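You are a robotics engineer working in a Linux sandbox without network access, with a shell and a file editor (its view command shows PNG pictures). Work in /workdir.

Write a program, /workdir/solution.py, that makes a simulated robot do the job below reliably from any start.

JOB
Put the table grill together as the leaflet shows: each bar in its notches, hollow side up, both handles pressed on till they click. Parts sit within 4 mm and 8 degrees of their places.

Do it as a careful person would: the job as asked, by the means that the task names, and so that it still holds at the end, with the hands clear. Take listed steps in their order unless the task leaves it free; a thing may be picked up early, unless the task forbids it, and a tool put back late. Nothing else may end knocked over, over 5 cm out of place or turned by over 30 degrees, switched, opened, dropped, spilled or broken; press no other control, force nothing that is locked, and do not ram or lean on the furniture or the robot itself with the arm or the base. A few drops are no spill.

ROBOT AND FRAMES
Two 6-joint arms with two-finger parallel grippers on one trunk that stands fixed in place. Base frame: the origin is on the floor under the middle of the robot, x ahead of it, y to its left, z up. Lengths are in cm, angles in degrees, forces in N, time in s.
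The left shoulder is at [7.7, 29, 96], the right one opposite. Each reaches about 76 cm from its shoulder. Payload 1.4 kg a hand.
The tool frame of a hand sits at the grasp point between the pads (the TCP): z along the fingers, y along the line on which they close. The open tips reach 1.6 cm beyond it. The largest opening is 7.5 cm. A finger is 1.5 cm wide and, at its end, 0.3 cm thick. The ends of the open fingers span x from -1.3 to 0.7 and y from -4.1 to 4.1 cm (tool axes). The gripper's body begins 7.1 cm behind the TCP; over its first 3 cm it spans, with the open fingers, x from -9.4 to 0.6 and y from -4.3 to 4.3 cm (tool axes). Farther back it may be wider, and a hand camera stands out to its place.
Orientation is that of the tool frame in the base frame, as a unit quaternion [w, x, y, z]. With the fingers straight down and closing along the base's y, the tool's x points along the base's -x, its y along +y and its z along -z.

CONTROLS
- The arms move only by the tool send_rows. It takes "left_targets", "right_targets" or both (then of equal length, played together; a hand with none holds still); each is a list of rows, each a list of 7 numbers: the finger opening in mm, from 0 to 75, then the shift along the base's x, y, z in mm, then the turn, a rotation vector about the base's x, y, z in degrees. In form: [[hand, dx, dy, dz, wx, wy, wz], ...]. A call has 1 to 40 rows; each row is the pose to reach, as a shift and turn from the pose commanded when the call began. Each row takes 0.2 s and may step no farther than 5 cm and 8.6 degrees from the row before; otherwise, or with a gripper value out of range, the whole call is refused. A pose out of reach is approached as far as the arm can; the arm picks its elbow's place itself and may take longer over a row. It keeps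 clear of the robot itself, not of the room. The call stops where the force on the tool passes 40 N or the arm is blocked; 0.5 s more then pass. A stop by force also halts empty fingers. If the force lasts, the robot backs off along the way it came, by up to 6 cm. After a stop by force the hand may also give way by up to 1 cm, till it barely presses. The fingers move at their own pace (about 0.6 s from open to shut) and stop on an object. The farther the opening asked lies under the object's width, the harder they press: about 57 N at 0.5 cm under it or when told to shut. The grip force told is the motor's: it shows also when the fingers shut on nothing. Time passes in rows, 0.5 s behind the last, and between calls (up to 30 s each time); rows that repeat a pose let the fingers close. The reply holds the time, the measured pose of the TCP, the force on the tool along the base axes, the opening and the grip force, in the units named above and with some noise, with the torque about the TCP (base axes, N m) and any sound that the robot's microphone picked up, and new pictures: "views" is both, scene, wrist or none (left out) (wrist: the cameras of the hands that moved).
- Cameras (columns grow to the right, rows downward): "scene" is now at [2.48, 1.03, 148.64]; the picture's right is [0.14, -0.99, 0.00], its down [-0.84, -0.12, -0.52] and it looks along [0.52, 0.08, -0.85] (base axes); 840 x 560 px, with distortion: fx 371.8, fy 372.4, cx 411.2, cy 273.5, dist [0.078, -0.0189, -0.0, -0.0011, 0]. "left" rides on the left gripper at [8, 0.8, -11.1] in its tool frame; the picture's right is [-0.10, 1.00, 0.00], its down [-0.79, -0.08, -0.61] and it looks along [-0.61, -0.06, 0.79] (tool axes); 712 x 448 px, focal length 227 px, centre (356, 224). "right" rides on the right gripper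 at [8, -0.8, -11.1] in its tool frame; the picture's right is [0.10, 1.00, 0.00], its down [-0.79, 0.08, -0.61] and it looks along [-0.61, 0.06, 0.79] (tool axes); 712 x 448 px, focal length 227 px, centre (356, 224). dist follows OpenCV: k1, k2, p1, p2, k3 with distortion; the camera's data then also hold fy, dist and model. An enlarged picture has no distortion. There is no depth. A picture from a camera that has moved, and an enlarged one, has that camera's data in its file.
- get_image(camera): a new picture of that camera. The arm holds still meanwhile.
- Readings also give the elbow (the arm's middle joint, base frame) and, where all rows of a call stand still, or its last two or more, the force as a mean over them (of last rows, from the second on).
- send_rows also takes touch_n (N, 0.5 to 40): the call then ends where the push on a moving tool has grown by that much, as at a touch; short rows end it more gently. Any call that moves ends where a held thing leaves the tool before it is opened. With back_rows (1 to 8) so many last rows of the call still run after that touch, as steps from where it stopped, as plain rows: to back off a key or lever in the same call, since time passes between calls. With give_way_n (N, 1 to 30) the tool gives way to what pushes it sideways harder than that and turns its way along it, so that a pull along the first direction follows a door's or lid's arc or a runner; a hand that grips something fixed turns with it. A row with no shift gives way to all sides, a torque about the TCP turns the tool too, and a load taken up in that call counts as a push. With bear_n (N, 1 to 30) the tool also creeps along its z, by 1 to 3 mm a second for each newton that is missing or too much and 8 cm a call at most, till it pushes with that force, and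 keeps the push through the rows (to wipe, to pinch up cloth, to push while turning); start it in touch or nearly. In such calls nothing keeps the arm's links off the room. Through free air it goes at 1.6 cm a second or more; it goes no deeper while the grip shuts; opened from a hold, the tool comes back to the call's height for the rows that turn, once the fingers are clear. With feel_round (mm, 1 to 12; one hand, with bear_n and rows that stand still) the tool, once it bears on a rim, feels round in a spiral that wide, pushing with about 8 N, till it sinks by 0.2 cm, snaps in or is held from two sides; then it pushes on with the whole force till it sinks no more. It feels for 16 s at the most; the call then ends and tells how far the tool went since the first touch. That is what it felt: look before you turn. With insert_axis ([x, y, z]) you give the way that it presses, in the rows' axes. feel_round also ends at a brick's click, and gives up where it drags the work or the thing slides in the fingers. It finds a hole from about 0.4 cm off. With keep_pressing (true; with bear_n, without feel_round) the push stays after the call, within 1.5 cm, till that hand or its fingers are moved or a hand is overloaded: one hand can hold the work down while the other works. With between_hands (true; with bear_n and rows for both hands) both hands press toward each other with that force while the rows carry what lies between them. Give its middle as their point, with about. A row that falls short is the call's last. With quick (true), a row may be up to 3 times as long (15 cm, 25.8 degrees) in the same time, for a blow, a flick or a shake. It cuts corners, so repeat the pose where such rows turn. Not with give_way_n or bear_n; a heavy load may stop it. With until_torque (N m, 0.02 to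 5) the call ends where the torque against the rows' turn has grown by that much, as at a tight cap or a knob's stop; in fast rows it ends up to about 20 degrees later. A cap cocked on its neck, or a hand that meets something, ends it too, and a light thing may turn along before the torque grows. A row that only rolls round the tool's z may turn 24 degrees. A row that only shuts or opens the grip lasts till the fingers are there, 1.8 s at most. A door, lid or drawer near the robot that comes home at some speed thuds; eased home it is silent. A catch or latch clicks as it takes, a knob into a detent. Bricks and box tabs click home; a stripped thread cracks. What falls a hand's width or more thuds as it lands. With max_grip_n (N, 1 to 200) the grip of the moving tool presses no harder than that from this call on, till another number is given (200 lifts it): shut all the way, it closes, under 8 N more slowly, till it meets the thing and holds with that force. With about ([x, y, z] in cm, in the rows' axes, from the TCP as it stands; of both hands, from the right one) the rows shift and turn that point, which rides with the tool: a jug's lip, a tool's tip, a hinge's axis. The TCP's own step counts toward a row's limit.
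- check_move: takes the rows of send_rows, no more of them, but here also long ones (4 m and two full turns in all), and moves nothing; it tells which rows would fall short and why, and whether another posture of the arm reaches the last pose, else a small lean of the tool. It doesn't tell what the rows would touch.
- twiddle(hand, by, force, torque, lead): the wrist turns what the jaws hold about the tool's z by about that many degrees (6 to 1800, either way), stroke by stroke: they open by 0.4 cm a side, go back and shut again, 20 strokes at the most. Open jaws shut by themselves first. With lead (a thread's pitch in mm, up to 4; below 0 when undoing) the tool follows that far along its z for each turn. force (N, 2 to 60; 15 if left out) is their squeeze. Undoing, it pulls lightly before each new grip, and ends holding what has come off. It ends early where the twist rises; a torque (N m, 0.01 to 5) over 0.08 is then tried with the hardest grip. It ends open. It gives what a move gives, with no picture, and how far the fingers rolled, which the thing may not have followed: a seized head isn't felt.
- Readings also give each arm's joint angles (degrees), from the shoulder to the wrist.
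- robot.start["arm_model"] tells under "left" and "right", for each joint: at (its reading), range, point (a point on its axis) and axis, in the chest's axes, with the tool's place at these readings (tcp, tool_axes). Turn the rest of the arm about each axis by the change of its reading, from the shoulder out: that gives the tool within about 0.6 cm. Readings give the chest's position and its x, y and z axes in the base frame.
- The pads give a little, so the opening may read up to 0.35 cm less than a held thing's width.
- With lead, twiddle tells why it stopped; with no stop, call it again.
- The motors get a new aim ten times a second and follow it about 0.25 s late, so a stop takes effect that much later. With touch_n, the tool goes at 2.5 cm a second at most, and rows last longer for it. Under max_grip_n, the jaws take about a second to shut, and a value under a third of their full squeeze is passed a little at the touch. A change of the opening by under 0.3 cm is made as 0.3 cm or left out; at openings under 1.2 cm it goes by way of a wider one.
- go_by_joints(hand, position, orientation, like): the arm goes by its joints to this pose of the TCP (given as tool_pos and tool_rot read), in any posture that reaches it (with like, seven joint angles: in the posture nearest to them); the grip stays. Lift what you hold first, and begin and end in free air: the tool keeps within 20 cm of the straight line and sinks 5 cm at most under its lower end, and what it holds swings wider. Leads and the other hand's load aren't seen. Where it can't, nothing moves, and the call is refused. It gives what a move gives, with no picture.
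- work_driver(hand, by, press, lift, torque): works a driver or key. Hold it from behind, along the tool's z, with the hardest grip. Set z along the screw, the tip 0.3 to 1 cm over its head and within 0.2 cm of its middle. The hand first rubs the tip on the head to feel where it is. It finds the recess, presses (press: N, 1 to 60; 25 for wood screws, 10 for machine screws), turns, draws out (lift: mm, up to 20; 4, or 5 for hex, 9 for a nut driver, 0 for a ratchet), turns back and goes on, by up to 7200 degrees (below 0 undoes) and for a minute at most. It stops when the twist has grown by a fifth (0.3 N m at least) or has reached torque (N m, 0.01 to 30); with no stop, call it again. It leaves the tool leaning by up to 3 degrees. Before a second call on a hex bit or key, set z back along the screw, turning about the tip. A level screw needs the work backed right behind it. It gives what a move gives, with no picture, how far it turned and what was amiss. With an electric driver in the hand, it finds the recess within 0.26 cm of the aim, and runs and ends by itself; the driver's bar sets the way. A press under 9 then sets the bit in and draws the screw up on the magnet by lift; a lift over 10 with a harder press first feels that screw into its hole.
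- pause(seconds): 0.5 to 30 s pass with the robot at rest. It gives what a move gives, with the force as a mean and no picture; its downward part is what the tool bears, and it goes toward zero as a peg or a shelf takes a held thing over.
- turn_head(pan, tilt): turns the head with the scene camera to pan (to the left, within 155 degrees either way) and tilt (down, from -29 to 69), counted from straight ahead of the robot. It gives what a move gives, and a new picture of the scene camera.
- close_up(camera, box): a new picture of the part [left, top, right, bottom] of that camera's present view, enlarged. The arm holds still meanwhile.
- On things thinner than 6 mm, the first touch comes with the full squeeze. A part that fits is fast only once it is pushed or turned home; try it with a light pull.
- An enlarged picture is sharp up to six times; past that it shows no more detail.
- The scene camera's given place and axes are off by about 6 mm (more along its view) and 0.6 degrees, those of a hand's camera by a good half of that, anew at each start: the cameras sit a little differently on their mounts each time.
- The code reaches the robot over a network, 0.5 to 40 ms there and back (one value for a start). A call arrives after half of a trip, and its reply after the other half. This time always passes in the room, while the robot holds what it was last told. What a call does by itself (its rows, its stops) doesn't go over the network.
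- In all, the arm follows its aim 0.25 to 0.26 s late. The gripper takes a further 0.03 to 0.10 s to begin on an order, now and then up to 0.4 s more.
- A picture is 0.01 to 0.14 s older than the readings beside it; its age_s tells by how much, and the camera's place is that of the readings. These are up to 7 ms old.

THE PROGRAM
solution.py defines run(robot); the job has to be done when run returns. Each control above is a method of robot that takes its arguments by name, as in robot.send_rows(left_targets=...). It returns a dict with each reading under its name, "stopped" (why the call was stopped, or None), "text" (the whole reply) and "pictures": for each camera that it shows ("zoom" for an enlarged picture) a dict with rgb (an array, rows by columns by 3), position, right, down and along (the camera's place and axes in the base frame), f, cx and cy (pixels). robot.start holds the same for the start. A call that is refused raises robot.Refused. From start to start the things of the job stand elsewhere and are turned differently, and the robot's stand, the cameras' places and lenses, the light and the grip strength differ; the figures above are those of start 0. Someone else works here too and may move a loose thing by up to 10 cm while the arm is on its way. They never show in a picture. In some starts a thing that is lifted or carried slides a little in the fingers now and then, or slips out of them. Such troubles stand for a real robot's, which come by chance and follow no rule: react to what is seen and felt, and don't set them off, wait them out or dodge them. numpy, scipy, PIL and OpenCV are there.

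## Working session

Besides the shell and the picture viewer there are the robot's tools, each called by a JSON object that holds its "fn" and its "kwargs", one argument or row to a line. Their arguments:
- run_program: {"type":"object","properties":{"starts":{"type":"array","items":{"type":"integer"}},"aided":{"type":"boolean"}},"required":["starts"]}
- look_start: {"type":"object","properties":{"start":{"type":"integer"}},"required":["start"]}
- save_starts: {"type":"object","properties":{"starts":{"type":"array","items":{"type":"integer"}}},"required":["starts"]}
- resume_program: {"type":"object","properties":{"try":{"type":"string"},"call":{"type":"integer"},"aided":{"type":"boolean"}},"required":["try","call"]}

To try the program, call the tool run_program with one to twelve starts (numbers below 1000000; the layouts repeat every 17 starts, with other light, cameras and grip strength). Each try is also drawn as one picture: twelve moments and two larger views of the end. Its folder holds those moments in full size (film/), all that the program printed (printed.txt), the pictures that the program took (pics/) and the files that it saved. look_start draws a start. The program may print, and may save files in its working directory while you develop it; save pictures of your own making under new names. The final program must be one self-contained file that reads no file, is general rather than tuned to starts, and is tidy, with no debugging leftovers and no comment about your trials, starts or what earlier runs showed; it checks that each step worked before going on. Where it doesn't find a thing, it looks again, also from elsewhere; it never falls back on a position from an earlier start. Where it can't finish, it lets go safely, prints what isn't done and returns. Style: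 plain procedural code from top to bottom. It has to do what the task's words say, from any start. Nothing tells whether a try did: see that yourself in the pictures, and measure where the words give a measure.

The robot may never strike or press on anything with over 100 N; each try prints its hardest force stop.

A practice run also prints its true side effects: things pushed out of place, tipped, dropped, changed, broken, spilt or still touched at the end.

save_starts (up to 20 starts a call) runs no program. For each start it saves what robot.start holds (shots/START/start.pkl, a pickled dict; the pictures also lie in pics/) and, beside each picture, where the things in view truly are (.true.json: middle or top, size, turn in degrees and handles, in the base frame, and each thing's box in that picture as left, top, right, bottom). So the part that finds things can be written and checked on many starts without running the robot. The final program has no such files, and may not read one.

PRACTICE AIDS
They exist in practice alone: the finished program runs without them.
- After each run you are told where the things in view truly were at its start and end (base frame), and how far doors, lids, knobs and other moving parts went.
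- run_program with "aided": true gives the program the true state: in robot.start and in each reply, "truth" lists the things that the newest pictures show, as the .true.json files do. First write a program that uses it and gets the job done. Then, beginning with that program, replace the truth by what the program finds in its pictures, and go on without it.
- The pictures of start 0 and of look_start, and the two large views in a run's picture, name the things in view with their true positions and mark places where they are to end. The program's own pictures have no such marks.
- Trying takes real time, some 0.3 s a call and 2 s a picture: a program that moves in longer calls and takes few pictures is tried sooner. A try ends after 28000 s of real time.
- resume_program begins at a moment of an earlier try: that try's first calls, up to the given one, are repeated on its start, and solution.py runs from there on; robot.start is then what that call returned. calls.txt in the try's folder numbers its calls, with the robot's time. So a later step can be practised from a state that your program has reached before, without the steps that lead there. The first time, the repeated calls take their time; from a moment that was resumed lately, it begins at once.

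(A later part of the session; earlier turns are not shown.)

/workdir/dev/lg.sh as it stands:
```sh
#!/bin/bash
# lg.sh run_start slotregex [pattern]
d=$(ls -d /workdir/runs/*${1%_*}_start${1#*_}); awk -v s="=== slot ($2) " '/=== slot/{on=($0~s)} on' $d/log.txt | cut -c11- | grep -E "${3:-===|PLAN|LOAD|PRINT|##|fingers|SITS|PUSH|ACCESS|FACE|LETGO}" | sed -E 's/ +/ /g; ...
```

{"fn": "run_program", "kwargs": {
  "starts": [0,1,2,3,4,5,6,7,9,13,15,16],
  "aided": true
}}

```text
start 0: the program ran to its end; ended at 911 s after 458 calls; force stops 0; side effects: none; picture: runs/023_start0/film.png
truly, at the start (base frame, cm): table grill middle [55.8, 4.5, 79.2], turned -89.0 degrees; ash pan middle [64.8, 32.4, 75.1], turned -94.0 degrees; coal grate middle [67.1, -30.3, 75.1], turned 149.0 degrees; grease cup middle [39.5, -35.7, 75.8], turned -177.0 degrees; grease gutter middle [33.0, 4.3, 74.8], turned -88.0 degrees; grill bar middle [41.5, 24.5, 75.0], turned -90.0 degrees; grill bar middle [41.2, 30.0, 75.0], turned -95.0 degrees; grill bar middle [42.1, 41.7, 75.0], turned -127.0 degrees; grill bar middle [41.1, -15.0, 75.0], turned -89.0 degrees; grill bar middle [41.3, -22.3, 75.0], turned -78.0 degrees; grill bar middle [41.1, -2.6, 75.0], turned -9.0 degrees; wooden handle middle [32.5, 18.7, 75.5], turned -87.0 degrees; wooden handle middle [39.5, 12.1, 75.5], turned 17.0 degrees; long mixer tube middle [40.0, -42.0, 77.7], turned -90.0 degrees
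truly, at the end (base frame, cm): table grill middle [55.8, 4.5, 79.2], turned -89.0 degrees; ash pan middle [58.3, 4.6, 79.0], turned -89.0 degrees; coal grate middle [58.3, 4.4, 81.5], turned -89.0 degrees; grease cup middle [47.9, 4.3, 78.8], turned -108.0 degrees; grease gutter middle [48.8, 4.4, 82.0], turned -89.0 degrees; grill bar middle [58.1, 6.3, 84.1], turned -89.0 degrees; grill bar middle [57.9, 9.9, 84.1], turned -89.0 degrees; grill bar middle [58.0, 13.5, 84.1], turned -89.0 degrees; grill bar middle [58.1, -0.9, 84.1], turned -89.0 degrees; grill bar middle [58.1, -4.5, 84.1], turned -89.0 degrees; grill bar middle [58.0, 2.7, 84.1], turned -89.0 degrees; wooden handle middle [58.0, 18.8, 83.7], turned 131.0 degrees; wooden handle middle [58.4, -9.8, 83.7], turned -87.0 degrees; brass jet middle [38.0, -58.0, 75.1], turned -90.0 degrees; brass jet middle [38.0, -64.0, 75.1], turned -90.0 degrees; short mixer tube middle [38.0, -50.0, 76.5], turned -90.0 degrees
the pan is no longer where it was

start 1: the program ran to its end; ended at 942 s after 474 calls; force stops 0; side effects: none; picture: runs/023_start1/film.png
truly, at the start (base frame, cm): table grill middle [56.7, 10.3, 79.2], turned -88.0 degrees; ash pan middle [60.9, 40.4, 75.1], turned -85.0 degrees; coal grate middle [65.1, -22.0, 75.1], turned -68.0 degrees; grease cup middle [41.3, 2.7, 75.8], turned -82.0 degrees; grease gutter middle [34.6, 4.8, 74.8], turned -93.0 degrees; grill bar middle [42.5, 30.1, 75.0], turned -90.0 degrees; grill bar middle [43.2, 35.0, 75.0], turned -87.0 degrees; grill bar middle [42.4, 44.6, 75.0], turned 111.0 degrees; grill bar middle [42.2, -10.4, 75.0], turned -88.0 degrees; grill bar middle [40.2, -17.9, 75.0], turned -102.0 degrees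; grill bar middle [43.5, -30.9, 75.0], turned 93.0 degrees; wooden handle middle [38.3, 22.1, 75.5], turned -87.0 degrees; wooden handle middle [40.8, 13.8, 75.5], turned 120.0 degrees; long mixer tube middle [40.0, -37.0, 77.7], turned -90.0 degrees; short mixer tube middle [38.0, -45.0, 76.5], turned -90.0 degrees; long mixer tube middle [47.0, -42.0, 77.7], turned -90.0 degrees
truly, at the end (base frame, cm): table grill middle [56.7, 10.3, 79.2], turned -88.0 degrees; ash pan middle [59.1, 10.4, 79.0], turned -88.0 degrees; coal grate middle [59.1, 10.5, 81.5], turned -88.0 degrees; grease cup middle [48.7, 10.0, 78.8], turned -1.0 degrees; grease gutter middle [49.9, 10.1, 82.0], turned -87.0 degrees; grill bar middle [58.9, 12.2, 84.1], turned -88.0 degrees; grill bar middle [58.7, 15.8, 84.1], turned -88.0 degrees; grill bar middle [58.6, 19.4, 84.1], turned 92.0 degrees; grill bar middle [59.0, 8.6, 84.1], turned -88.0 degrees; grill bar middle [59.1, 5.0, 84.1], turned -88.0 degrees; grill bar middle [59.3, 1.4, 84.1], turned 92.0 degrees; wooden handle middle [58.6, 24.7, 83.7], turned 130.0 degrees; wooden handle middle [59.7, -3.9, 83.7], turned -163.0 degrees; brass jet middle [38.0, -59.0, 75.1], turned -90.0 degrees; brass jet middle [38.0, -53.0, 75.1], turned -90.0 degrees; brass jet middle [38.0, -65.0, 75.1], turned -90.0 degrees
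the grate slipped out of the fingers
the handle slipped out of the fingers

start 2: the program ran to its end; ended at 1014 s after 507 calls; force stops 0; side effects: none; picture: runs/023_start2/film.png
truly, at the start (base frame, cm): table grill middle [63.4, 4.5, 79.2], turned -91.0 degrees; ash pan middle [66.0, 37.4, 75.1], turned -75.0 degrees; coal grate middle [77.0, -26.0, 75.1], turned 119.0 degrees; grease cup middle [45.5, -6.2, 75.8], turned -111.0 degrees; grease gutter middle [39.1, -0.1, 74.8], turned -87.0 degrees; grill bar middle [44.9, 24.9, 75.0], turned -96.0 degrees; grill bar middle [46.5, 29.5, 75.0], turned -90.0 degrees; grill bar middle [49.5, 42.1, 75.0], turned -25.0 degrees; grill bar middle [46.3, -14.6, 75.0], turned -90.0 degrees; grill bar middle [53.8, -23.0, 75.0], turned -77.0 degrees; grill bar middle [48.8, -35.3, 75.0], turned -90.0 degrees; wooden handle middle [38.6, 35.1, 75.5], turned -180.0 degrees; wooden handle middle [45.6, 2.9, 75.5], turned -57.0 degrees; long mixer tube middle [45.0, -42.0, 77.7], turned -90.0 degrees
truly, at the end (base frame, cm): table grill middle [63.4, 4.5, 79.2], turned -91.0 degrees; ash pan middle [65.9, 4.5, 79.0], turned -91.0 degrees; coal grate middle [65.9, 4.5, 81.5], turned 89.0 degrees; grease cup middle [55.5, 4.7, 78.8], turned -87.0 degrees; grease gutter middle [56.5, 4.9, 82.0], turned -91.0 degrees; grill bar middle [65.7, 6.3, 84.1], turned -91.0 degrees; grill bar middle [65.7, 9.9, 84.1], turned -91.0 degrees; grill bar middle [65.8, 13.5, 84.1], turned -91.0 degrees; grill bar middle [65.7, -0.9, 84.1], turned -91.0 degrees; grill bar middle [65.7, 2.7, 84.1], turned -91.0 degrees; grill bar middle [65.7, -4.5, 84.1], turned -91.0 degrees; wooden handle middle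 [66.0, 18.8, 83.7], turned 131.0 degrees; wooden handle middle [65.7, -9.8, 83.7], turned -118.0 degrees; brass jet middle [43.0, -58.0, 75.1], turned -90.0 degrees; brass jet middle [43.0, -64.0, 75.1], turned -90.0 degrees; short mixer tube middle [43.0, -50.0, 76.5], turned -90.0 degrees

start 3: the program ran to its end; ended at 955 s after 479 calls; force stops 0; side effects: none; picture: runs/023_start3/film.png
truly, at the start (base frame, cm): table grill middle [60.0, -5.0, 79.2], turned -90.0 degrees; ash pan middle [66.7, 25.1, 75.1], turned -91.0 degrees; coal grate middle [69.5, -39.3, 75.1], turned -124.0 degrees; grease cup middle [43.7, -15.5, 75.8], turned -47.0 degrees; grease gutter middle [37.7, -8.2, 74.8], turned -92.0 degrees; grill bar middle [48.4, 14.7, 75.0], turned -91.0 degrees; grill bar middle [46.0, 21.6, 75.0], turned -79.0 degrees; grill bar middle [48.2, 33.4, 75.0], turned -122.0 degrees; grill bar middle [44.3, -24.2, 75.0], turned -87.0 degrees; grill bar middle [44.2, -29.5, 75.0], turned -86.0 degrees; grill bar middle [45.8, -37.5, 75.0], turned -102.0 degrees; wooden handle middle [44.3, 8.2, 75.5], turned -150.0 degrees; wooden handle middle [43.6, -2.6, 75.5], turned 82.0 degrees; long mixer tube middle [45.0, -52.0, 77.7], turned -90.0 degrees
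truly, at the end (base frame, cm): table grill middle [60.0, -5.0, 79.2], turned -90.0 degrees; ash pan middle [62.6, -5.0, 79.0], turned -90.0 degrees; coal grate middle [62.3, -5.0, 81.5], turned -90.0 degrees; grease cup middle [52.1, -5.1, 78.8], turned -38.0 degrees; grease gutter middle [53.3, -5.1, 82.0], turned -91.0 degrees; grill bar middle [62.3, -3.2, 84.1], turned -90.0 degrees; grill bar middle [62.4, 0.4, 84.1], turned -90.0 degrees; grill bar middle [62.4, 4.0, 84.1], turned -90.0 degrees; grill bar middle [62.3, -6.8, 84.1], turned -90.0 degrees; grill bar middle [62.3, -10.4, 84.1], turned -90.0 degrees; grill bar middle [62.3, -14.0, 84.1], turned -90.0 degrees; wooden handle middle [62.5, -19.3, 83.7], turned -130.0 degrees; wooden handle middle [62.5, 9.3, 83.7], turned 140.0 degrees; short mixer tube middle [43.0, -60.0, 76.5], turned -90.0 degrees; long mixer tube middle [45.0, -52.0, 77.7], turned -90.0 degrees; brass jet middle [43.0, -68.0, 75.1], turned -90.0 degrees
the bar is no longer where it was

start 4: the program ran to its end; ended at 890 s after 450 calls; force stops 0; side effects: none; picture: runs/023_start4/film.png
truly, at the start (base frame, cm): table grill middle [60.1, 15.0, 79.2], turned -87.0 degrees; ash pan middle [66.2, 51.2, 75.1], turned -102.0 degrees; coal grate middle [74.1, -18.7, 75.1], turned -157.0 degrees; grease cup middle [44.8, 3.4, 75.8], turned 11.0 degrees; grease gutter middle [37.7, 11.2, 74.8], turned -82.0 degrees; grill bar middle [49.9, 35.2, 75.0], turned -93.0 degrees; grill bar middle [44.5, 42.5, 75.0], turned -84.0 degrees; grill bar middle [43.7, 49.0, 75.0], turned 84.0 degrees; grill bar middle [45.4, -5.1, 75.0], turned -95.0 degrees; grill bar middle [46.2, -10.5, 75.0], turned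 -97.0 degrees; grill bar middle [46.8, -22.1, 75.0], turned 125.0 degrees; wooden handle middle [41.2, 26.6, 75.5], turned 120.0 degrees; wooden handle middle [36.2, 34.5, 75.5], turned 80.0 degrees; short mixer tube middle [43.0, -40.0, 76.5], turned -90.0 degrees; long mixer tube middle [45.0, -32.0, 77.7], turned -90.0 degrees; brass jet middle [43.0, -48.0, 75.1], turned -90.0 degrees
truly, at the end (base frame, cm): table grill middle [60.1, 15.0, 79.2], turned -87.0 degrees; ash pan middle [62.6, 15.2, 79.0], turned -87.0 degrees; coal grate middle [62.5, 15.1, 81.5], turned -86.0 degrees; grease cup middle [52.3, 14.6, 78.8], turned 43.0 degrees; grease gutter middle [53.2, 14.6, 82.0], turned -87.0 degrees; grill bar middle [62.3, 16.9, 84.1], turned -87.0 degrees; grill bar middle [62.1, 20.5, 84.1], turned -87.0 degrees; grill bar middle [62.1, 24.1, 84.1], turned 93.0 degrees; grill bar middle [62.7, 9.7, 84.1], turned -87.0 degrees; grill bar middle [62.9, 6.1, 84.1], turned -87.0 degrees; grill bar middle [62.6, 13.3, 84.1], turned 93.0 degrees; wooden handle middle [63.4, 0.9, 83.7], turned -156.0 degrees; wooden handle middle [61.8, 29.4, 83.7], turned 133.0 degrees; brass jet middle [43.0, -60.0, 75.1], turned -90.0 degrees; brass jet middle [43.0, -54.0, 75.1], turned -90.0 degrees; brass jet middle [43.0, -48.0, 75.1], turned -90.0 degrees

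start 5: the program ran to its end; ended at 982 s after 493 calls; force stops 0; side effects: none; picture: runs/023_start5/film.png
truly, at the start (base frame, cm): table grill middle [61.5, -0.8, 79.2], turned -89.0 degrees; ash pan middle [65.7, 32.8, 75.1], turned 84.0 degrees; coal grate middle [77.8, -32.0, 75.1], turned -116.0 degrees; grease cup middle [45.7, -30.1, 75.8], turned -177.0 degrees; grease gutter middle [36.5, -1.2, 74.8], turned -89.0 degrees; grill bar middle [45.7, 20.6, 75.0], turned -92.0 degrees; grill bar middle [47.5, 25.8, 75.0], turned -94.0 degrees; grill bar middle [44.5, 32.9, 75.0], turned 101.0 degrees; grill bar middle [46.8, -20.2, 75.0], turned -90.0 degrees; grill bar middle [47.7, -24.1, 75.0], turned -88.0 degrees; grill bar middle [56.7, -39.6, 75.0], turned -159.0 degrees; wooden handle middle [44.6, 4.2, 75.5], turned -19.0 degrees; wooden handle middle [45.5, -5.5, 75.5], turned -116.0 degrees; long mixer tube middle [45.0, -47.0, 77.7], turned -90.0 degrees; short mixer tube middle [43.0, -55.0, 76.5], turned -90.0 degrees; long mixer tube middle [52.0, -52.0, 77.7], turned -90.0 degrees
truly, at the end (base frame, cm): table grill middle [61.5, -0.8, 79.2], turned -89.0 degrees; ash pan middle [63.9, -0.8, 79.0], turned 91.0 degrees; coal grate middle [63.8, -0.6, 81.5], turned -89.0 degrees; grease cup middle [53.5, -1.0, 78.8], turned 122.0 degrees; grease gutter middle [54.6, -1.0, 82.0], turned -89.0 degrees; grill bar middle [63.9, 1.0, 84.1], turned -89.0 degrees; grill bar middle [63.7, 4.6, 84.1], turned -89.0 degrees; grill bar middle [63.6, 8.2, 84.1], turned 91.0 degrees; grill bar middle [63.8, -2.6, 84.1], turned -89.0 degrees; grill bar middle [63.9, -6.2, 84.1], turned -89.0 degrees; grill bar middle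 [64.0, -9.8, 84.1], turned -89.0 degrees; wooden handle middle [63.7, 13.5, 83.7], turned 103.0 degrees; wooden handle middle [64.1, -15.1, 83.7], turned -164.0 degrees; short mixer tube middle [43.0, -55.0, 76.5], turned -90.0 degrees; brass jet middle [43.0, -63.0, 75.1], turned -90.0 degrees; long mixer tube middle [45.0, -47.0, 77.7], turned -90.0 degrees
the right arm stopped in row 20 (right hand): the arm was blocked; the commanded pose is now the measured one

start 6: the program ran to its end; ended at 909 s after 454 calls; force stops 0; side effects: none; picture: runs/023_start6/film.png
truly, at the start (base frame, cm): table grill middle [58.3, 0.2, 79.2], turned -93.0 degrees; ash pan middle [63.7, 27.8, 75.1], turned -91.0 degrees; coal grate middle [78.3, -31.7, 75.1], turned 117.0 degrees; grease cup middle [60.5, -27.8, 75.8], turned 170.0 degrees; grease gutter middle [36.0, 1.9, 74.8], turned -89.0 degrees; grill bar middle [46.5, 19.5, 75.0], turned -90.0 degrees; grill bar middle [46.3, 24.5, 75.0], turned -89.0 degrees; grill bar middle [53.4, 40.8, 75.0], turned 80.0 degrees; grill bar middle [47.7, -19.9, 75.0], turned -96.0 degrees; grill bar middle [46.5, -24.5, 75.0], turned -90.0 degrees; grill bar middle [42.5, -36.6, 75.0], turned -124.0 degrees; wooden handle middle [42.5, -13.3, 75.5], turned 52.0 degrees; wooden handle middle [41.7, 13.5, 75.5], turned 169.0 degrees; long mixer tube middle [45.0, -47.0, 77.7], turned -90.0 degrees
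truly, at the end (base frame, cm): table grill middle [58.3, 0.2, 79.2], turned -93.0 degrees; ash pan middle [60.7, 0.0, 79.0], turned -93.0 degrees; coal grate middle [60.9, 0.1, 81.5], turned 87.0 degrees; grease cup middle [50.5, 0.5, 78.8], turned 150.0 degrees; grease gutter middle [51.7, 0.5, 82.0], turned -93.0 degrees; grill bar middle [60.7, 1.9, 84.1], turned -93.0 degrees; grill bar middle [60.9, 5.4, 84.1], turned -93.0 degrees; grill bar middle [61.2, 9.0, 84.1], turned 87.0 degrees; grill bar middle [60.7, -1.8, 84.1], turned -93.0 degrees; grill bar middle [60.5, -5.3, 84.1], turned -93.0 degrees; grill bar middle [60.3, -8.9, 84.1], turned -93.0 degrees; wooden handle middle [60.1, -14.2, 83.7], turned -94.0 degrees; wooden handle middle [61.5, 14.3, 83.7], turned 111.0 degrees; short mixer tube middle [43.0, -55.0, 76.5], turned -90.0 degrees; brass jet middle [43.0, -63.0, 75.1], turned -90.0 degrees; brass jet middle [43.0, -69.0, 75.1], turned -90.0 degrees

start 7: the program ran to its end; ended at 1007 s after 502 calls; force stops 0; side effects: none; picture: runs/023_start7/film.png
truly, at the start (base frame, cm): table grill middle [55.0, -5.0, 79.2], turned -90.0 degrees; ash pan middle [60.7, 23.8, 75.1], turned -90.0 degrees; coal grate middle [70.7, -40.5, 75.1], turned 163.0 degrees; grease cup middle [32.1, -21.3, 75.8], turned -99.0 degrees; grease gutter middle [34.0, -4.4, 74.8], turned -78.0 degrees; grill bar middle [39.5, 15.7, 75.0], turned -90.0 degrees; grill bar middle [39.6, 21.8, 75.0], turned -84.0 degrees; grill bar middle [37.2, 33.4, 75.0], turned -134.0 degrees; grill bar middle [47.3, -25.0, 75.0], turned -90.0 degrees; grill bar middle [47.2, -43.7, 75.0], turned 91.0 degrees; grill bar middle [42.6, -34.7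, 75.0], turned -100.0 degrees; wooden handle middle [35.1, 9.6, 75.5], turned -4.0 degrees; wooden handle middle [41.4, -3.3, 75.5], turned 176.0 degrees; long mixer tube middle [40.0, -52.0, 77.7], turned -90.0 degrees
truly, at the end (base frame, cm): table grill middle [55.0, -5.0, 79.2], turned -90.0 degrees; ash pan middle [57.6, -5.1, 79.0], turned -90.0 degrees; coal grate middle [57.5, -5.1, 81.5], turned 90.0 degrees; grease cup middle [47.2, -5.1, 78.8], turned 168.0 degrees; grease gutter middle [48.3, -5.1, 82.0], turned -90.0 degrees; grill bar middle [57.4, -3.2, 84.1], turned -90.0 degrees; grill bar middle [57.3, 0.4, 84.1], turned -90.0 degrees; grill bar middle [57.4, 4.0, 84.1], turned -90.0 degrees; grill bar middle [57.4, -6.8, 84.1], turned -90.0 degrees; grill bar middle [57.6, -14.0, 84.1], turned 90.0 degrees; grill bar middle [57.3, -10.4, 84.1], turned -90.0 degrees; wooden handle middle [57.5, 9.3, 83.7], turned 93.0 degrees; wooden handle middle [57.5, -19.3, 83.7], turned -120.0 degrees; short mixer tube middle [38.0, -60.0, 76.5], turned -90.0 degrees; long mixer tube middle [40.0, -52.0, 77.7], turned -90.0 degrees; brass jet middle [38.0, -68.0, 75.1], turned -90.0 degrees

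start 9: the program ran to its end; ended at 1025 s after 511 calls; force stops 0; side effects: none; picture: runs/023_start9/film.png
truly, at the start (base frame, cm): table grill middle [55.1, 5.0, 79.2], turned -90.0 degrees; ash pan middle [61.3, 36.9, 75.1], turned -79.0 degrees; coal grate middle [69.1, -23.7, 75.1], turned -173.0 degrees; grease cup middle [38.8, 2.9, 75.8], turned -156.0 degrees; grease gutter middle [31.2, 0.6, 74.8], turned -89.0 degrees; grill bar middle [41.5, 24.5, 75.0], turned -90.0 degrees; grill bar middle [39.3, 28.1, 75.0], turned -90.0 degrees; grill bar middle [40.2, 35.5, 75.0], turned -68.0 degrees; grill bar middle [41.7, -14.8, 75.0], turned -97.0 degrees; grill bar middle [39.4, -20.3, 75.0], turned -94.0 degrees; grill bar middle [41.8, -29.6, 75.0], turned -81.0 degrees; wooden handle middle [41.7, 20.1, 75.5], turned -173.0 degrees; wooden handle middle [39.0, 12.6, 75.5], turned -156.0 degrees; long mixer tube middle [40.0, -42.0, 77.7], turned -90.0 degrees
truly, at the end (base frame, cm): table grill middle [55.1, 5.0, 79.2], turned -90.0 degrees; ash pan middle [57.6, 4.9, 79.0], turned -90.0 degrees; coal grate middle [57.5, 5.0, 81.5], turned -90.0 degrees; grease cup middle [47.2, 5.1, 78.8], turned -71.0 degrees; grease gutter middle [48.3, 5.0, 82.0], turned -90.0 degrees; grill bar middle [57.3, 6.8, 84.1], turned -90.0 degrees; grill bar middle [57.3, 10.4, 84.1], turned -90.0 degrees; grill bar middle [57.3, 14.0, 84.1], turned -90.0 degrees; grill bar middle [57.4, 3.2, 84.1], turned -90.0 degrees; grill bar middle [57.3, -0.4, 84.1], turned -90.0 degrees; grill bar middle [57.5, -4.0, 84.1], turned -90.0 degrees; wooden handle middle [57.5, 19.3, 83.7], turned 139.0 degrees; wooden handle middle [57.5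, -9.3, 83.7], turned -86.0 degrees; brass jet middle [38.0, -58.0, 75.1], turned -90.0 degrees; brass jet middle [38.0, -64.0, 75.1], turned -90.0 degrees; short mixer tube middle [38.0, -50.0, 76.5], turned -90.0 degrees
the gutter slipped out of the fingers
the bar slipped out of the fingers

start 13: the program ran to its end; ended at 494 s after 232 calls; force stops 1, the hardest at 40 N; side effects: none; picture: runs/023_start13/film.png
truly, at the start (base frame, cm): table grill middle [60.0, 0.0, 79.2], turned -90.0 degrees; ash pan middle [65.6, 27.9, 75.1], turned -83.0 degrees; coal grate middle [77.3, -31.8, 75.1], turned 88.0 degrees; grease cup middle [54.3, -38.9, 75.8], turned 134.0 degrees; grease gutter middle [38.3, -4.1, 74.8], turned -96.0 degrees; grill bar middle [45.9, 20.0, 75.0], turned -86.0 degrees; grill bar middle [44.5, 28.0, 75.0], turned -98.0 degrees; grill bar middle [50.7, 41.5, 75.0], turned -92.0 degrees; grill bar middle [44.4, -20.3, 75.0], turned -87.0 degrees; grill bar middle [46.2, -24.7, 75.0], turned -88.0 degrees; grill bar middle [53.8, -31.0, 75.0], turned -90.0 degrees; wooden handle middle [45.1, -1.4, 75.5], turned -167.0 degrees; wooden handle middle [37.8, 12.3, 75.5], turned -130.0 degrees; long mixer tube middle [45.0, -47.0, 77.7], turned -90.0 degrees; short mixer tube middle [43.0, -55.0, 76.5], turned -90.0 degrees; brass jet middle [43.0, -63.0, 75.1], turned -90.0 degrees
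truly, at the end (base frame, cm): table grill middle [60.1, 0.0, 79.2], turned -90.0 degrees; ash pan middle [62.5, 0.1, 79.0], turned -90.0 degrees; coal grate middle [75.5, -31.7, 75.1], turned 87.0 degrees; grease cup middle [54.3, -38.9, 75.8], turned 134.0 degrees; grease gutter middle [38.3, -4.1, 74.8], turned -96.0 degrees; grill bar middle [45.9, 20.0, 75.0], turned -86.0 degrees; grill bar middle [44.5, 28.0, 75.0], turned -98.0 degrees; grill bar middle [50.7, 41.5, 75.0], turned -92.0 degrees; grill bar middle [44.4, -20.3, 75.0], turned -87.0 degrees; grill bar middle [46.2, -24.7, 75.0], turned -88.0 degrees; grill bar middle [45.0, -38.5, 75.0], turned -130.0 degrees; wooden handle middle [45.1, -1.4, 75.5], turned -167.0 degrees; wooden handle middle [37.8, 12.3, 75.5], turned -130.0 degrees; short mixer tube middle [43.0, -55.0, 76.5], turned -90.0 degrees; brass jet middle [43.0, -63.0, 75.1], turned -90.0 degrees; brass jet middle [43.0, -69.0, 75.1], turned -90.0 degrees
the right arm stopped in row 12 (right hand): the force on the tool passed its limit at 40 N (the readings are from after the stop); the commanded pose is now the measured one
not done: the grate of step 2 is not in its place
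not done: the cup of step 3 is not in its place
not done: the gutter of step 4 is not in its place
not done: the bar of step 5 is not in its place
not done: the bar of step 6 is not in its place
not done: the bar of step 7 is not in its place
not done: the bar of step 8 is not in its place
not done: the bar of step 9 is not in its place
not done: the bar of step 10 is not in its place
not done: the handle of step 11 is not in its place
not done: the handle of step 12 is not in its place

start 15: the program ran to its end; ended at 1053 s after 510 calls; force stops 0; side effects: none; picture: runs/023_start15/film.png
truly, at the start (base frame, cm): table grill middle [56.9, 4.4, 79.2], turned -90.0 degrees; ash pan middle [62.3, 34.1, 75.1], turned -89.0 degrees; coal grate middle [69.0, -29.7, 75.1], turned -178.0 degrees; grease cup middle [40.7, -6.9, 75.8], turned 102.0 degrees; grease gutter middle [31.6, 5.5, 74.8], turned -93.0 degrees; grill bar middle [41.5, 24.5, 75.0], turned -90.0 degrees; grill bar middle [44.9, 31.6, 75.0], turned -90.0 degrees; grill bar middle [43.9, 42.0, 75.0], turned 131.0 degrees; grill bar middle [39.1, -15.2, 75.0], turned -91.0 degrees; grill bar middle [43.7, -23.4, 75.0], turned -87.0 degrees; grill bar middle [40.6, -31.5, 75.0], turned -104.0 degrees; wooden handle middle [39.8, 14.5, 75.5], turned -77.0 degrees; wooden handle middle [39.5, 4.5, 75.5], turned -27.0 degrees; long mixer tube middle [40.0, -42.0, 77.7], turned -90.0 degrees; short mixer tube middle [38.0, -50.0, 76.5], turned -90.0 degrees; long mixer tube middle [47.0, -47.0, 77.7], turned -90.0 degrees
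truly, at the end (base frame, cm): table grill middle [56.9, 4.4, 79.2], turned -90.0 degrees; ash pan middle [59.4, 4.3, 79.0], turned -90.0 degrees; coal grate middle [59.4, 4.4, 81.5], turned -90.0 degrees; grease cup middle [49.0, 4.4, 78.8], turned 179.0 degrees; grease gutter middle [50.1, 4.4, 82.0], turned -89.0 degrees; grill bar middle [59.3, 6.2, 84.1], turned -90.0 degrees; grill bar middle [59.1, 9.8, 84.1], turned -90.0 degrees; grill bar middle [59.1, 13.4, 84.1], turned 90.0 degrees; grill bar middle [59.2, 2.6, 84.1], turned -90.0 degrees; grill bar middle [59.3, -1.0, 84.1], turned -90.0 degrees; grill bar middle [59.3, -4.6, 84.1], turned -90.0 degrees; wooden handle middle [59.3, 18.7, 83.7], turned 101.0 degrees; wooden handle middle [59.4, -9.9, 83.7], turned -166.0 degrees; brass jet middle [38.0, -64.0, 75.1], turned -90.0 degrees; brass jet middle [38.0, -58.0, 75.1], turned -90.0 degrees; short mixer tube middle [38.0, -50.0, 76.5], turned -90.0 degrees
the bar slipped out of the fingers
the handle is no longer where it was
the right arm stopped in row 15 (right hand): the arm was blocked (hand on something outside); the commanded pose is now the measured one
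the right arm stopped in row 15 (right hand): the arm was blocked (hand on something outside); the commanded pose is now the measured one
the handle does not sit as it should

start 16: the program ran to its end; ended at 824 s after 415 calls; force stops 0; side effects: none; picture: runs/023_start16/film.png
truly, at the start (base frame, cm): table grill middle [54.9, 9.3, 79.2], turned -89.0 degrees; ash pan middle [60.6, 43.4, 75.1], turned -97.0 degrees; coal grate middle [66.0, -24.9, 75.1], turned 34.0 degrees; grease cup middle [40.0, 16.4, 75.8], turned -66.0 degrees; grease gutter middle [31.5, 8.0, 74.8], turned -91.0 degrees; grill bar middle [44.4, 29.1, 75.0], turned -90.0 degrees; grill bar middle [39.3, 33.1, 75.0], turned -89.0 degrees; grill bar middle [42.2, 45.5, 75.0], turned -27.0 degrees; grill bar middle [41.5, -9.5, 75.0], turned -90.0 degrees; grill bar middle [39.9, -16.3, 75.0], turned -98.0 degrees; grill bar middle [40.4, -28.1, 75.0], turned 86.0 degrees; wooden handle middle [32.8, 39.8, 75.5], turned 178.0 degrees; wooden handle middle [39.3, -3.1, 75.5], turned 93.0 degrees; long mixer tube middle [40.0, -37.0, 77.7], turned -90.0 degrees; short mixer tube middle [38.0, -45.0, 76.5], turned -90.0 degrees; long mixer tube middle [47.0, -42.0, 77.7], turned -90.0 degrees
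truly, at the end (base frame, cm): table grill middle [54.9, 9.3, 79.2], turned -89.0 degrees; ash pan middle [57.3, 9.4, 79.0], turned -89.0 degrees; coal grate middle [57.3, 9.4, 81.5], turned 91.0 degrees; grease cup middle [47.0, 9.2, 78.8], turned -94.0 degrees; grease gutter middle [48.2, 9.2, 82.0], turned -89.0 degrees; grill bar middle [57.1, 11.2, 84.1], turned -89.0 degrees; grill bar middle [57.1, 14.8, 84.1], turned -89.0 degrees; grill bar middle [57.0, 18.4, 84.1], turned -89.0 degrees; grill bar middle [57.3, 7.6, 84.1], turned -89.0 degrees; grill bar middle [57.2, 4.0, 84.1], turned -89.0 degrees; grill bar middle [57.4, 0.4, 84.1], turned 91.0 degrees; wooden handle middle [57.1, 23.7, 83.7], turned 133.0 degrees; wooden handle middle [57.6, -4.9, 83.7], turned -87.0 degrees; brass jet middle [38.0, -59.0, 75.1], turned -90.0 degrees; brass jet middle [38.0, -53.0, 75.1], turned -90.0 degrees; brass jet middle [38.0, -65.0, 75.1], turned -90.0 degrees
```

```bash
cd /workdir; dev/lg.sh 023_13 1 '===|PLAN|ACCESS|PRINT|##|glide|travel' | cut -c1-220 | head -90
```

```text
=== slot 1 grate call 70
PLAN grate inf
ACCESS 9.2 ['(73.2 -31.8 75.3 y-2 t47 l0)', '(63.7 -31.5 75.4 y-2 t29 l0)'] [('bar', array([54.43, -31.19]))]
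PLAN bar 0.2 right (52.4 -31.2 76.4 y1 t30 l0) (44.5 -37.7 76.5 y-40 t30 l0) stopover
 travel (50.4 -31.2 81.4 y1 t30 l0) [-0.05 -0.04 -0.17 -0.13 -0.13 -0.1 ] q [-2. 31. 106. 15. 88. -3.] L13.8:2.0
 glide [1.87 -0.12 -2.79] left [-0.16 0.03 -0.12] want [0. 6.7 -3.74 -3.17 0.21 -0.15] short [0. 0.03 0.15 0.13 -0.09 0.05]
 glide [0.52 0.04 -0.12] left [-0.09 0.05 -0.05] want [0. 0.47 0. -1.66 -0.19 0. ] short [0. 0.02 0. 0.22 -0.18 0. ]
 glide [-1. 0.02 -2.44] left [0.03 -0. 0.05] want [0. 3.1 0. 0. 0. 0. ] short [0. -0.06 0. -0.02 0. 0. ]
 glide [-0. 0. 2.49] left [0.14 -0. 0.3 ] want [0. -3.71 0. 3.05 0. 0. ] short [0. -0.36 0. -0.02 0. 0. ]
 travel (44.2 -37.5 79.0 y-40 t28 l0) [-0.06 0.11 0.05 0.35 0.44 0.26] q [-8. 27. 120. 10. 104. 28.] L6.0:0.9 L7.5:2.0
 glide [-0.07 0.13 -1.77] left [-0.01 -0.01 -0.04] want [0. 3.04 0. -2.2 -0.37 -0.1 ] short [0. 0.08 -0.02 -0.02 0.04 0. ]
 glide [-0.58 0.08 -1.04] left [-0.33 0.04 -0.43] want [0. 1.54 0. 0. 0. 0. ] short [0. 0.6 0. 0.23 0. 0. ]
 glide [-0.01 0. 2.98] left [0.02 -0. 0.03] want [0. -5.33 0. 4.09 0. 0. ] short [0. -0.04 0. -0.01 0. 0. ]
 travel (20.4 -61.4 101.8 y-66 t17 l0) [-0.01 -0.2 -0.09 -0.13 -0.1 -0.12] q [-65. 10. 85. 70. 90. 0.] L13.8:2.0
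=== slot 1 grate call 94
PLAN grate inf
ACCESS 8.1 ['(73.2 -31.8 75.3 y-2 t47 l0)', '(63.7 -31.5 75.4 y-2 t29 l0)'] []
 travel (71.2 -31.7 80.3 y-2 t47 l0) [0.01 -0.19 0.22 -0.13 -0.22 -0.75] q [-1. 68. 50. 17. 89. -1.] L13.8:2.0
 glide [1.96 -0.39 -3.29] left [0.43 0.02 0.3 ] want [-0.32 9.9 -11.59 0.28 0. 0.15] short [0.03 0.16 -0.34 -0.96 0. -0.04]
 glide [0.53 0. 0.4 ] left [0.17 0.01 0.19] want [0. 0. 0. -1.55 0. 0.15] short [0. 0.07 -0.35 -0.11 0. 0.15]
 glide [0.18 0.03 -0.86] left [-0.3 -0.02 -0.38] want [-0. 2.98 -4.51 2.17 -0.13 0. ] short [-0. 0.5 -0.77 1.33 0.06 0. ]
 ## 102 stopped in row 12 (right hand): the force on the tool passed its limit at 40 N (the readings are from after the stop); the commanded pose is n
PRINT the right arm stopped in row 12 (right hand): the force on the tool passed its limit at 40 N (the readings are from after the stop); the command
 travel (20.5 -61.3 101.5 y-66 t16 l-1) [0. 0.28 0.03 0.36 0.01 0.53] q [-65. 10. 85. 70. 90. 0.] L13.8:2.0
=== slot 1 grate call 108
PLAN grate inf
ACCESS 7.1 ['(73.3 -31.7 75.3 y-1 t47 l0)', '(63.8 -31.5 75.4 y-1 t29 l0)'] []
 travel (71.3 -31.7 80.3 y-1 t47 l0) [-0.06 -0.02 0.35 -0.04 -0.31 -0.06] q [-2. 68. 50. 17. 89. -1.] L13.8:2.0
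 glide [1.73 -0.13 -3.7 ] left [0.09 -0.04 -0.27] want [0. 10.01 -11.16 0.29 0.31 -0.07] short [0. 0.13 0.65 -1.23 0.11 -0.04]
 glide [0.2 -0.04 -1.23] left [0.16 0.05 -0.38] want [-0.09 2.84 -3.06 0.4 -0.2 0.1 ] short [0.02 1.12 -1.32 0.05 -0.08 0.06]
 glide [-0. 0. 3.] left [-0.31 0.01 -0.08] want [0. -3.48 0. 2.99 0. 0. ] short [0. -0.04 -0.01 0.83 -0. 0. ]
 travel (20.6 -61.3 101.5 y-66 t17 l-1) [-0.09 0.01 0.14 -0.06 -0.24 0.3 ] q [-65. 10. 85. 70. 90. 0.] L13.8:2.0
=== slot 1 grate call 123
PLAN grate inf
ACCESS 5.6 ['(73.2 -31.8 75.3 y-2 t47 l0)', '(63.6 -31.5 75.4 y-2 t29 l0)'] []
 travel (71.2 -31.7 80.3 y-2 t47 l0) [-0.04 -0.11 -0.11 0.04 -0.02 -0.15] q [-2. 67. 52. 16. 89. -1.] L13.8:2.0
 glide [1.95 -0.12 -4.13] left [0.11 -0.05 -0.06] want [0. 11.19 -12.56 0.61 0.23 -0.13] short [0. 0.09 0.18 -0.66 0.15 -0.07]
 glide [0.24 -0.06 -1.01] left [0.01 0.03 -0.39] want [-0.07 2.97 -3.92 1.24 -0.11 0.05] short [0.04 0.9 -1.08 0.42 0.08 0.05]
 glide [-0. 0. 3.] left [-0.39 0.01 -0.53] want [0. -3.48 0. 2.98 0. 0. ] short [0. 0.55 -0.31 0.98 0. 0. ]
 travel (20.4 -61.3 101.5 y-66 t16 l-1) [0.24 0.02 0.17 -0.3 -0.39 0.48] q [-65. 10. 85. 70. 90. 0.] L13.8:2.0
=== slot 1 grate call 138
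PLAN grate inf
ACCESS 5.4 ['(73.0 -31.8 75.3 y-2 t47 l0)', '(63.5 -31.5 75.4 y-2 t28 l0)'] []
 travel (71.0 -31.7 80.3 y-2 t47 l0) [0.05 -0.01 0.11 0.08 -0.06 -0.19] q [-2. 66. 52. 16. 89. -1.] L13.8:2.0
 glide [1.92 -0.02 -3.94] left [0.04 0.01 -0.22] want [0. 10.83 -12.34 0.85 0. 0.27] short [0. 0.3 -0.05 -0.37 0. 0.14]
 glide [0.17 0.02 -1.17] left [-0.05 0.02 -0.36] want [-0. 3. -3.75 1.27 -0.05 0.07] short [-0. 0.81 -1.1 0.72 -0.04 0.07]
 glide [-0. 0. 3.] left [-0.43 0.01 -0.45] want [0. -3.47 0. 2.97 0. 0. ] short [0. 0.35 -0.09 0.93 0. 0. ]
 travel (20.4 -61.4 101.5 y-66 t16 l-1) [0.05 -0.07 0.22 -0.39 -0.23 0.37] q [-65. 10. 85. 70. 90. 0.] L13.8:2.0
=== slot 1 grate call 153
PLAN grate inf
ACCESS 5.1 ['(72.9 -31.8 75.3 y-2 t47 l0)', '(63.4 -31.5 75.4 y-2 t28 l0)'] []
 travel (70.9 -31.7 80.3 y-2 t47 l0) [-0.06 0.01 0.09 0.09 0.07 -0.08] q [-2. 66. 53. 15. 89. -1.] L13.8:2.0
 glide [1.8 -0.03 -3.96] left [0.4 -0. 0.2] want [0. 10.42 -11.49 0.52 0. 0.05] short [0. 0.42 -0.81 -0.51 0. 0.05]
 glide [0.49 -0.01 0.37] left [-0.1 0. -0.06] want [0. 0. 0. -1.43 0. 0. ] short [0. 0. -0.04 0.35 0. 0. ]
 glide [-0.08 0.01 -1.19] left [-0.19 -0.01 -0.37] want [-0. 2.9 -4.06 2.59 -0.01 0.05] short [-0. 0.44 -0.44 0.67 0.06 0.05]
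 glide [-0. 0. 3.] left [-0.1 0. 0.13] want [0. -3.48 0. 2.98 0. 0. ] short [0. -0.11 -0.2 0.61 0. 0. ]
 travel (20.4 -61.3 101.5 y-66 t16 l-1) [0.03 -0.04 0.11 -0.3 -0.27 0.13] q [-65. 10. 85. 70. 90. 0.] L13.8:2.0
=== slot 1 grate call 169
PLAN grate inf
ACCESS 4.7 ['(72.8 -31.8 75.3 y-2 t47 l0)', '(63.3 -31.5 75.4 y-2 t28 l0)'] []
 travel (70.8 -31.7 80.3 y-2 t47 l0) [0.17 -0.09 0.48 0.1 -0.55 -0.19] q [-2. 66. 54. 15. 89. -1.] L13.8:2.0
 glide [2.05 -0.17 -3.56] left [0.39 -0.04 0.04] want [0. 10.17 -11.54 0.2 0.44 0. ] short [0. 0.6 -0.8 -0.68 0.11 0. ]
 glide [0.47 -0.02 0.36] left [0.08 -0.01 0.13] want [0. 0. 0. -1.39 0. -0.15] short [0. 0.01 -0.24 0.09 0. -0.15]
 glide [0.1 -0.04 -1.14] left [-0.26 -0.04 -0.38] want [-0.11 2.98 -4.02 1.99 -0.29 0.16] short [-0.09 0.54 -0.86 1.34 -0.19 0.16]
 glide [-0. 0. 3.] left [-0.27 0. -0.16] want [0. -3.48 0. 2.98 0. 0. ] short [0. 0.04 0.08 0.54 0. -0. ]
 travel (20.5 -61.3 101.5 y-66 t16 l-1) [0.14 -0.04 0.07 -0.02 -0.28 0.17] q [-65. 10. 85. 70. 90. 0.] L13.8:2.0
=== slot 1 grate call 185
PLAN grate inf
ACCESS 4.3 ['(72.7 -31.8 75.3 y-2 t47 l0)', '(63.2 -31.5 75.4 y-2 t28 l0)'] []
 travel (70.7 -31.7 80.3 y-2 t47 l0) [0.18 0.01 0.39 0.18 -0.43 -0.2 ] q [-2. 65. 55. 14. 89. -2.] L13.8:2.0
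 glide [2.1 0.09 -3.67] left [0.22 0.09 -0.09] want [0. 10.42 -11.85 0.42 -0.34 0.41] short [0. 0.44 -0.4 -0.56 -0.24 0.31]
 glide [0.32 0.09 -0.04] left [0.2 0.09 0.41] want [0. 0.33 0. -1.27 -0.24 0.31] short [0. -0.31 0. -0.27 -0.24 0.31]
 glide [0.21 0.09 -0.59] left [-0.45 0.14 -0.41] want [0.1 2.14 -3.28 1.57 0.09 0.17] short [0.1 -0.38 1.17 0.19 -0.02 0.17]
 glide [-0. 0. 3.] left [0.19 -0. 0.51] want [0. -3.48 0. 2.99 0. 0. ] short [0. -0.48 -0.05 -0.05 0. 0. ]
 travel (20.4 -61.4 101.5 y-66 t16 l-1) [-0.08 0.02 -0.16 0.5 0.12 0.02] q [-65. 10. 85. 70. 90. 0.] L13.8:2.0
=== slot 1 grate call 201
PLAN grate inf
ACCESS 3.9 ['(72.4 -31.8 75.2 y-2 t47 l0)', '(62.9 -31.5 75.4 y-2 t27 l0)'] []
 travel (70.4 -31.7 80.2 y-2 t47 l0) [-0.11 -0.02 0.08 -0.06 0.13 -0.07] q [-2. 65. 56. 14. 89. -1.] L13.8:2.0
 glide [1.77 -0.02 -3.94] left [-0.16 0.01 -0.36] want [0. 9.98 -10.69 0.38 0. 0.22] short [0. -0.05 0.85 -0.62 0.01 0.2 ]
 glide [-0.08 0.02 -1.32] left [-0.19 0.02 -0.4 ] want [0.08 2.02 -1.46 0.12 0.29 0.08] short [0.08 0.09 0.54 -0.27 0.28 0.09]
 glide [-0. 0. 3.] left [-0.19 0. -0.04] want [0. -3.48 0. 2.96 0. 0. ] short [0. 0.05 -0.2 0.69 0. 0. ]
 travel (20.4 -61.5 101.5 y-66 t16 l-1) [0. 0.04 0.03 0.13 0.11 0.4 ] q [-65. 10. 85. 70. 90. 0.] L13.8:2.0
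=== slot 1 grate call 216
PLAN grate inf
ACCESS 3.6 ['(72.1 -31.8 75.2 y-2 t47 l0)', '(62.6 -31.5 75.4 y-2 t26 l0)'] []
 travel (70.1 -31.7 80.2 y-2 t47 l0) [0.04 -0.09 0.09 -0.2 -0.16 -0.21] q [-1. 63. 58. 13. 89. -1.] L13.8:2.0
 glide [1.95 -0.3 -3.97] left [-0.28 -0.13 -0.41] want [0. 10.07 -10.53 -0.17 0.86 -0.21] short [0. 0.29 -0.16 0.75 0.43 -0.1 ]
 glide [-0.22 -0.13 -0.17] left [-0.14 -0.05 -0.11] want [0. 0. 0. 0.64 0.45 0. ] short [0. 0. 0. 0.42 0.19 -0.01]
 glide [-0.13 -0.06 -1.31] left [-0.26 -0.07 -0.4 ] want [-0.14 2.21 -2.12 1.05 -0.31 0.09] short [-0.12 0.25 -0.01 0.5 -0.2 0.09]
```

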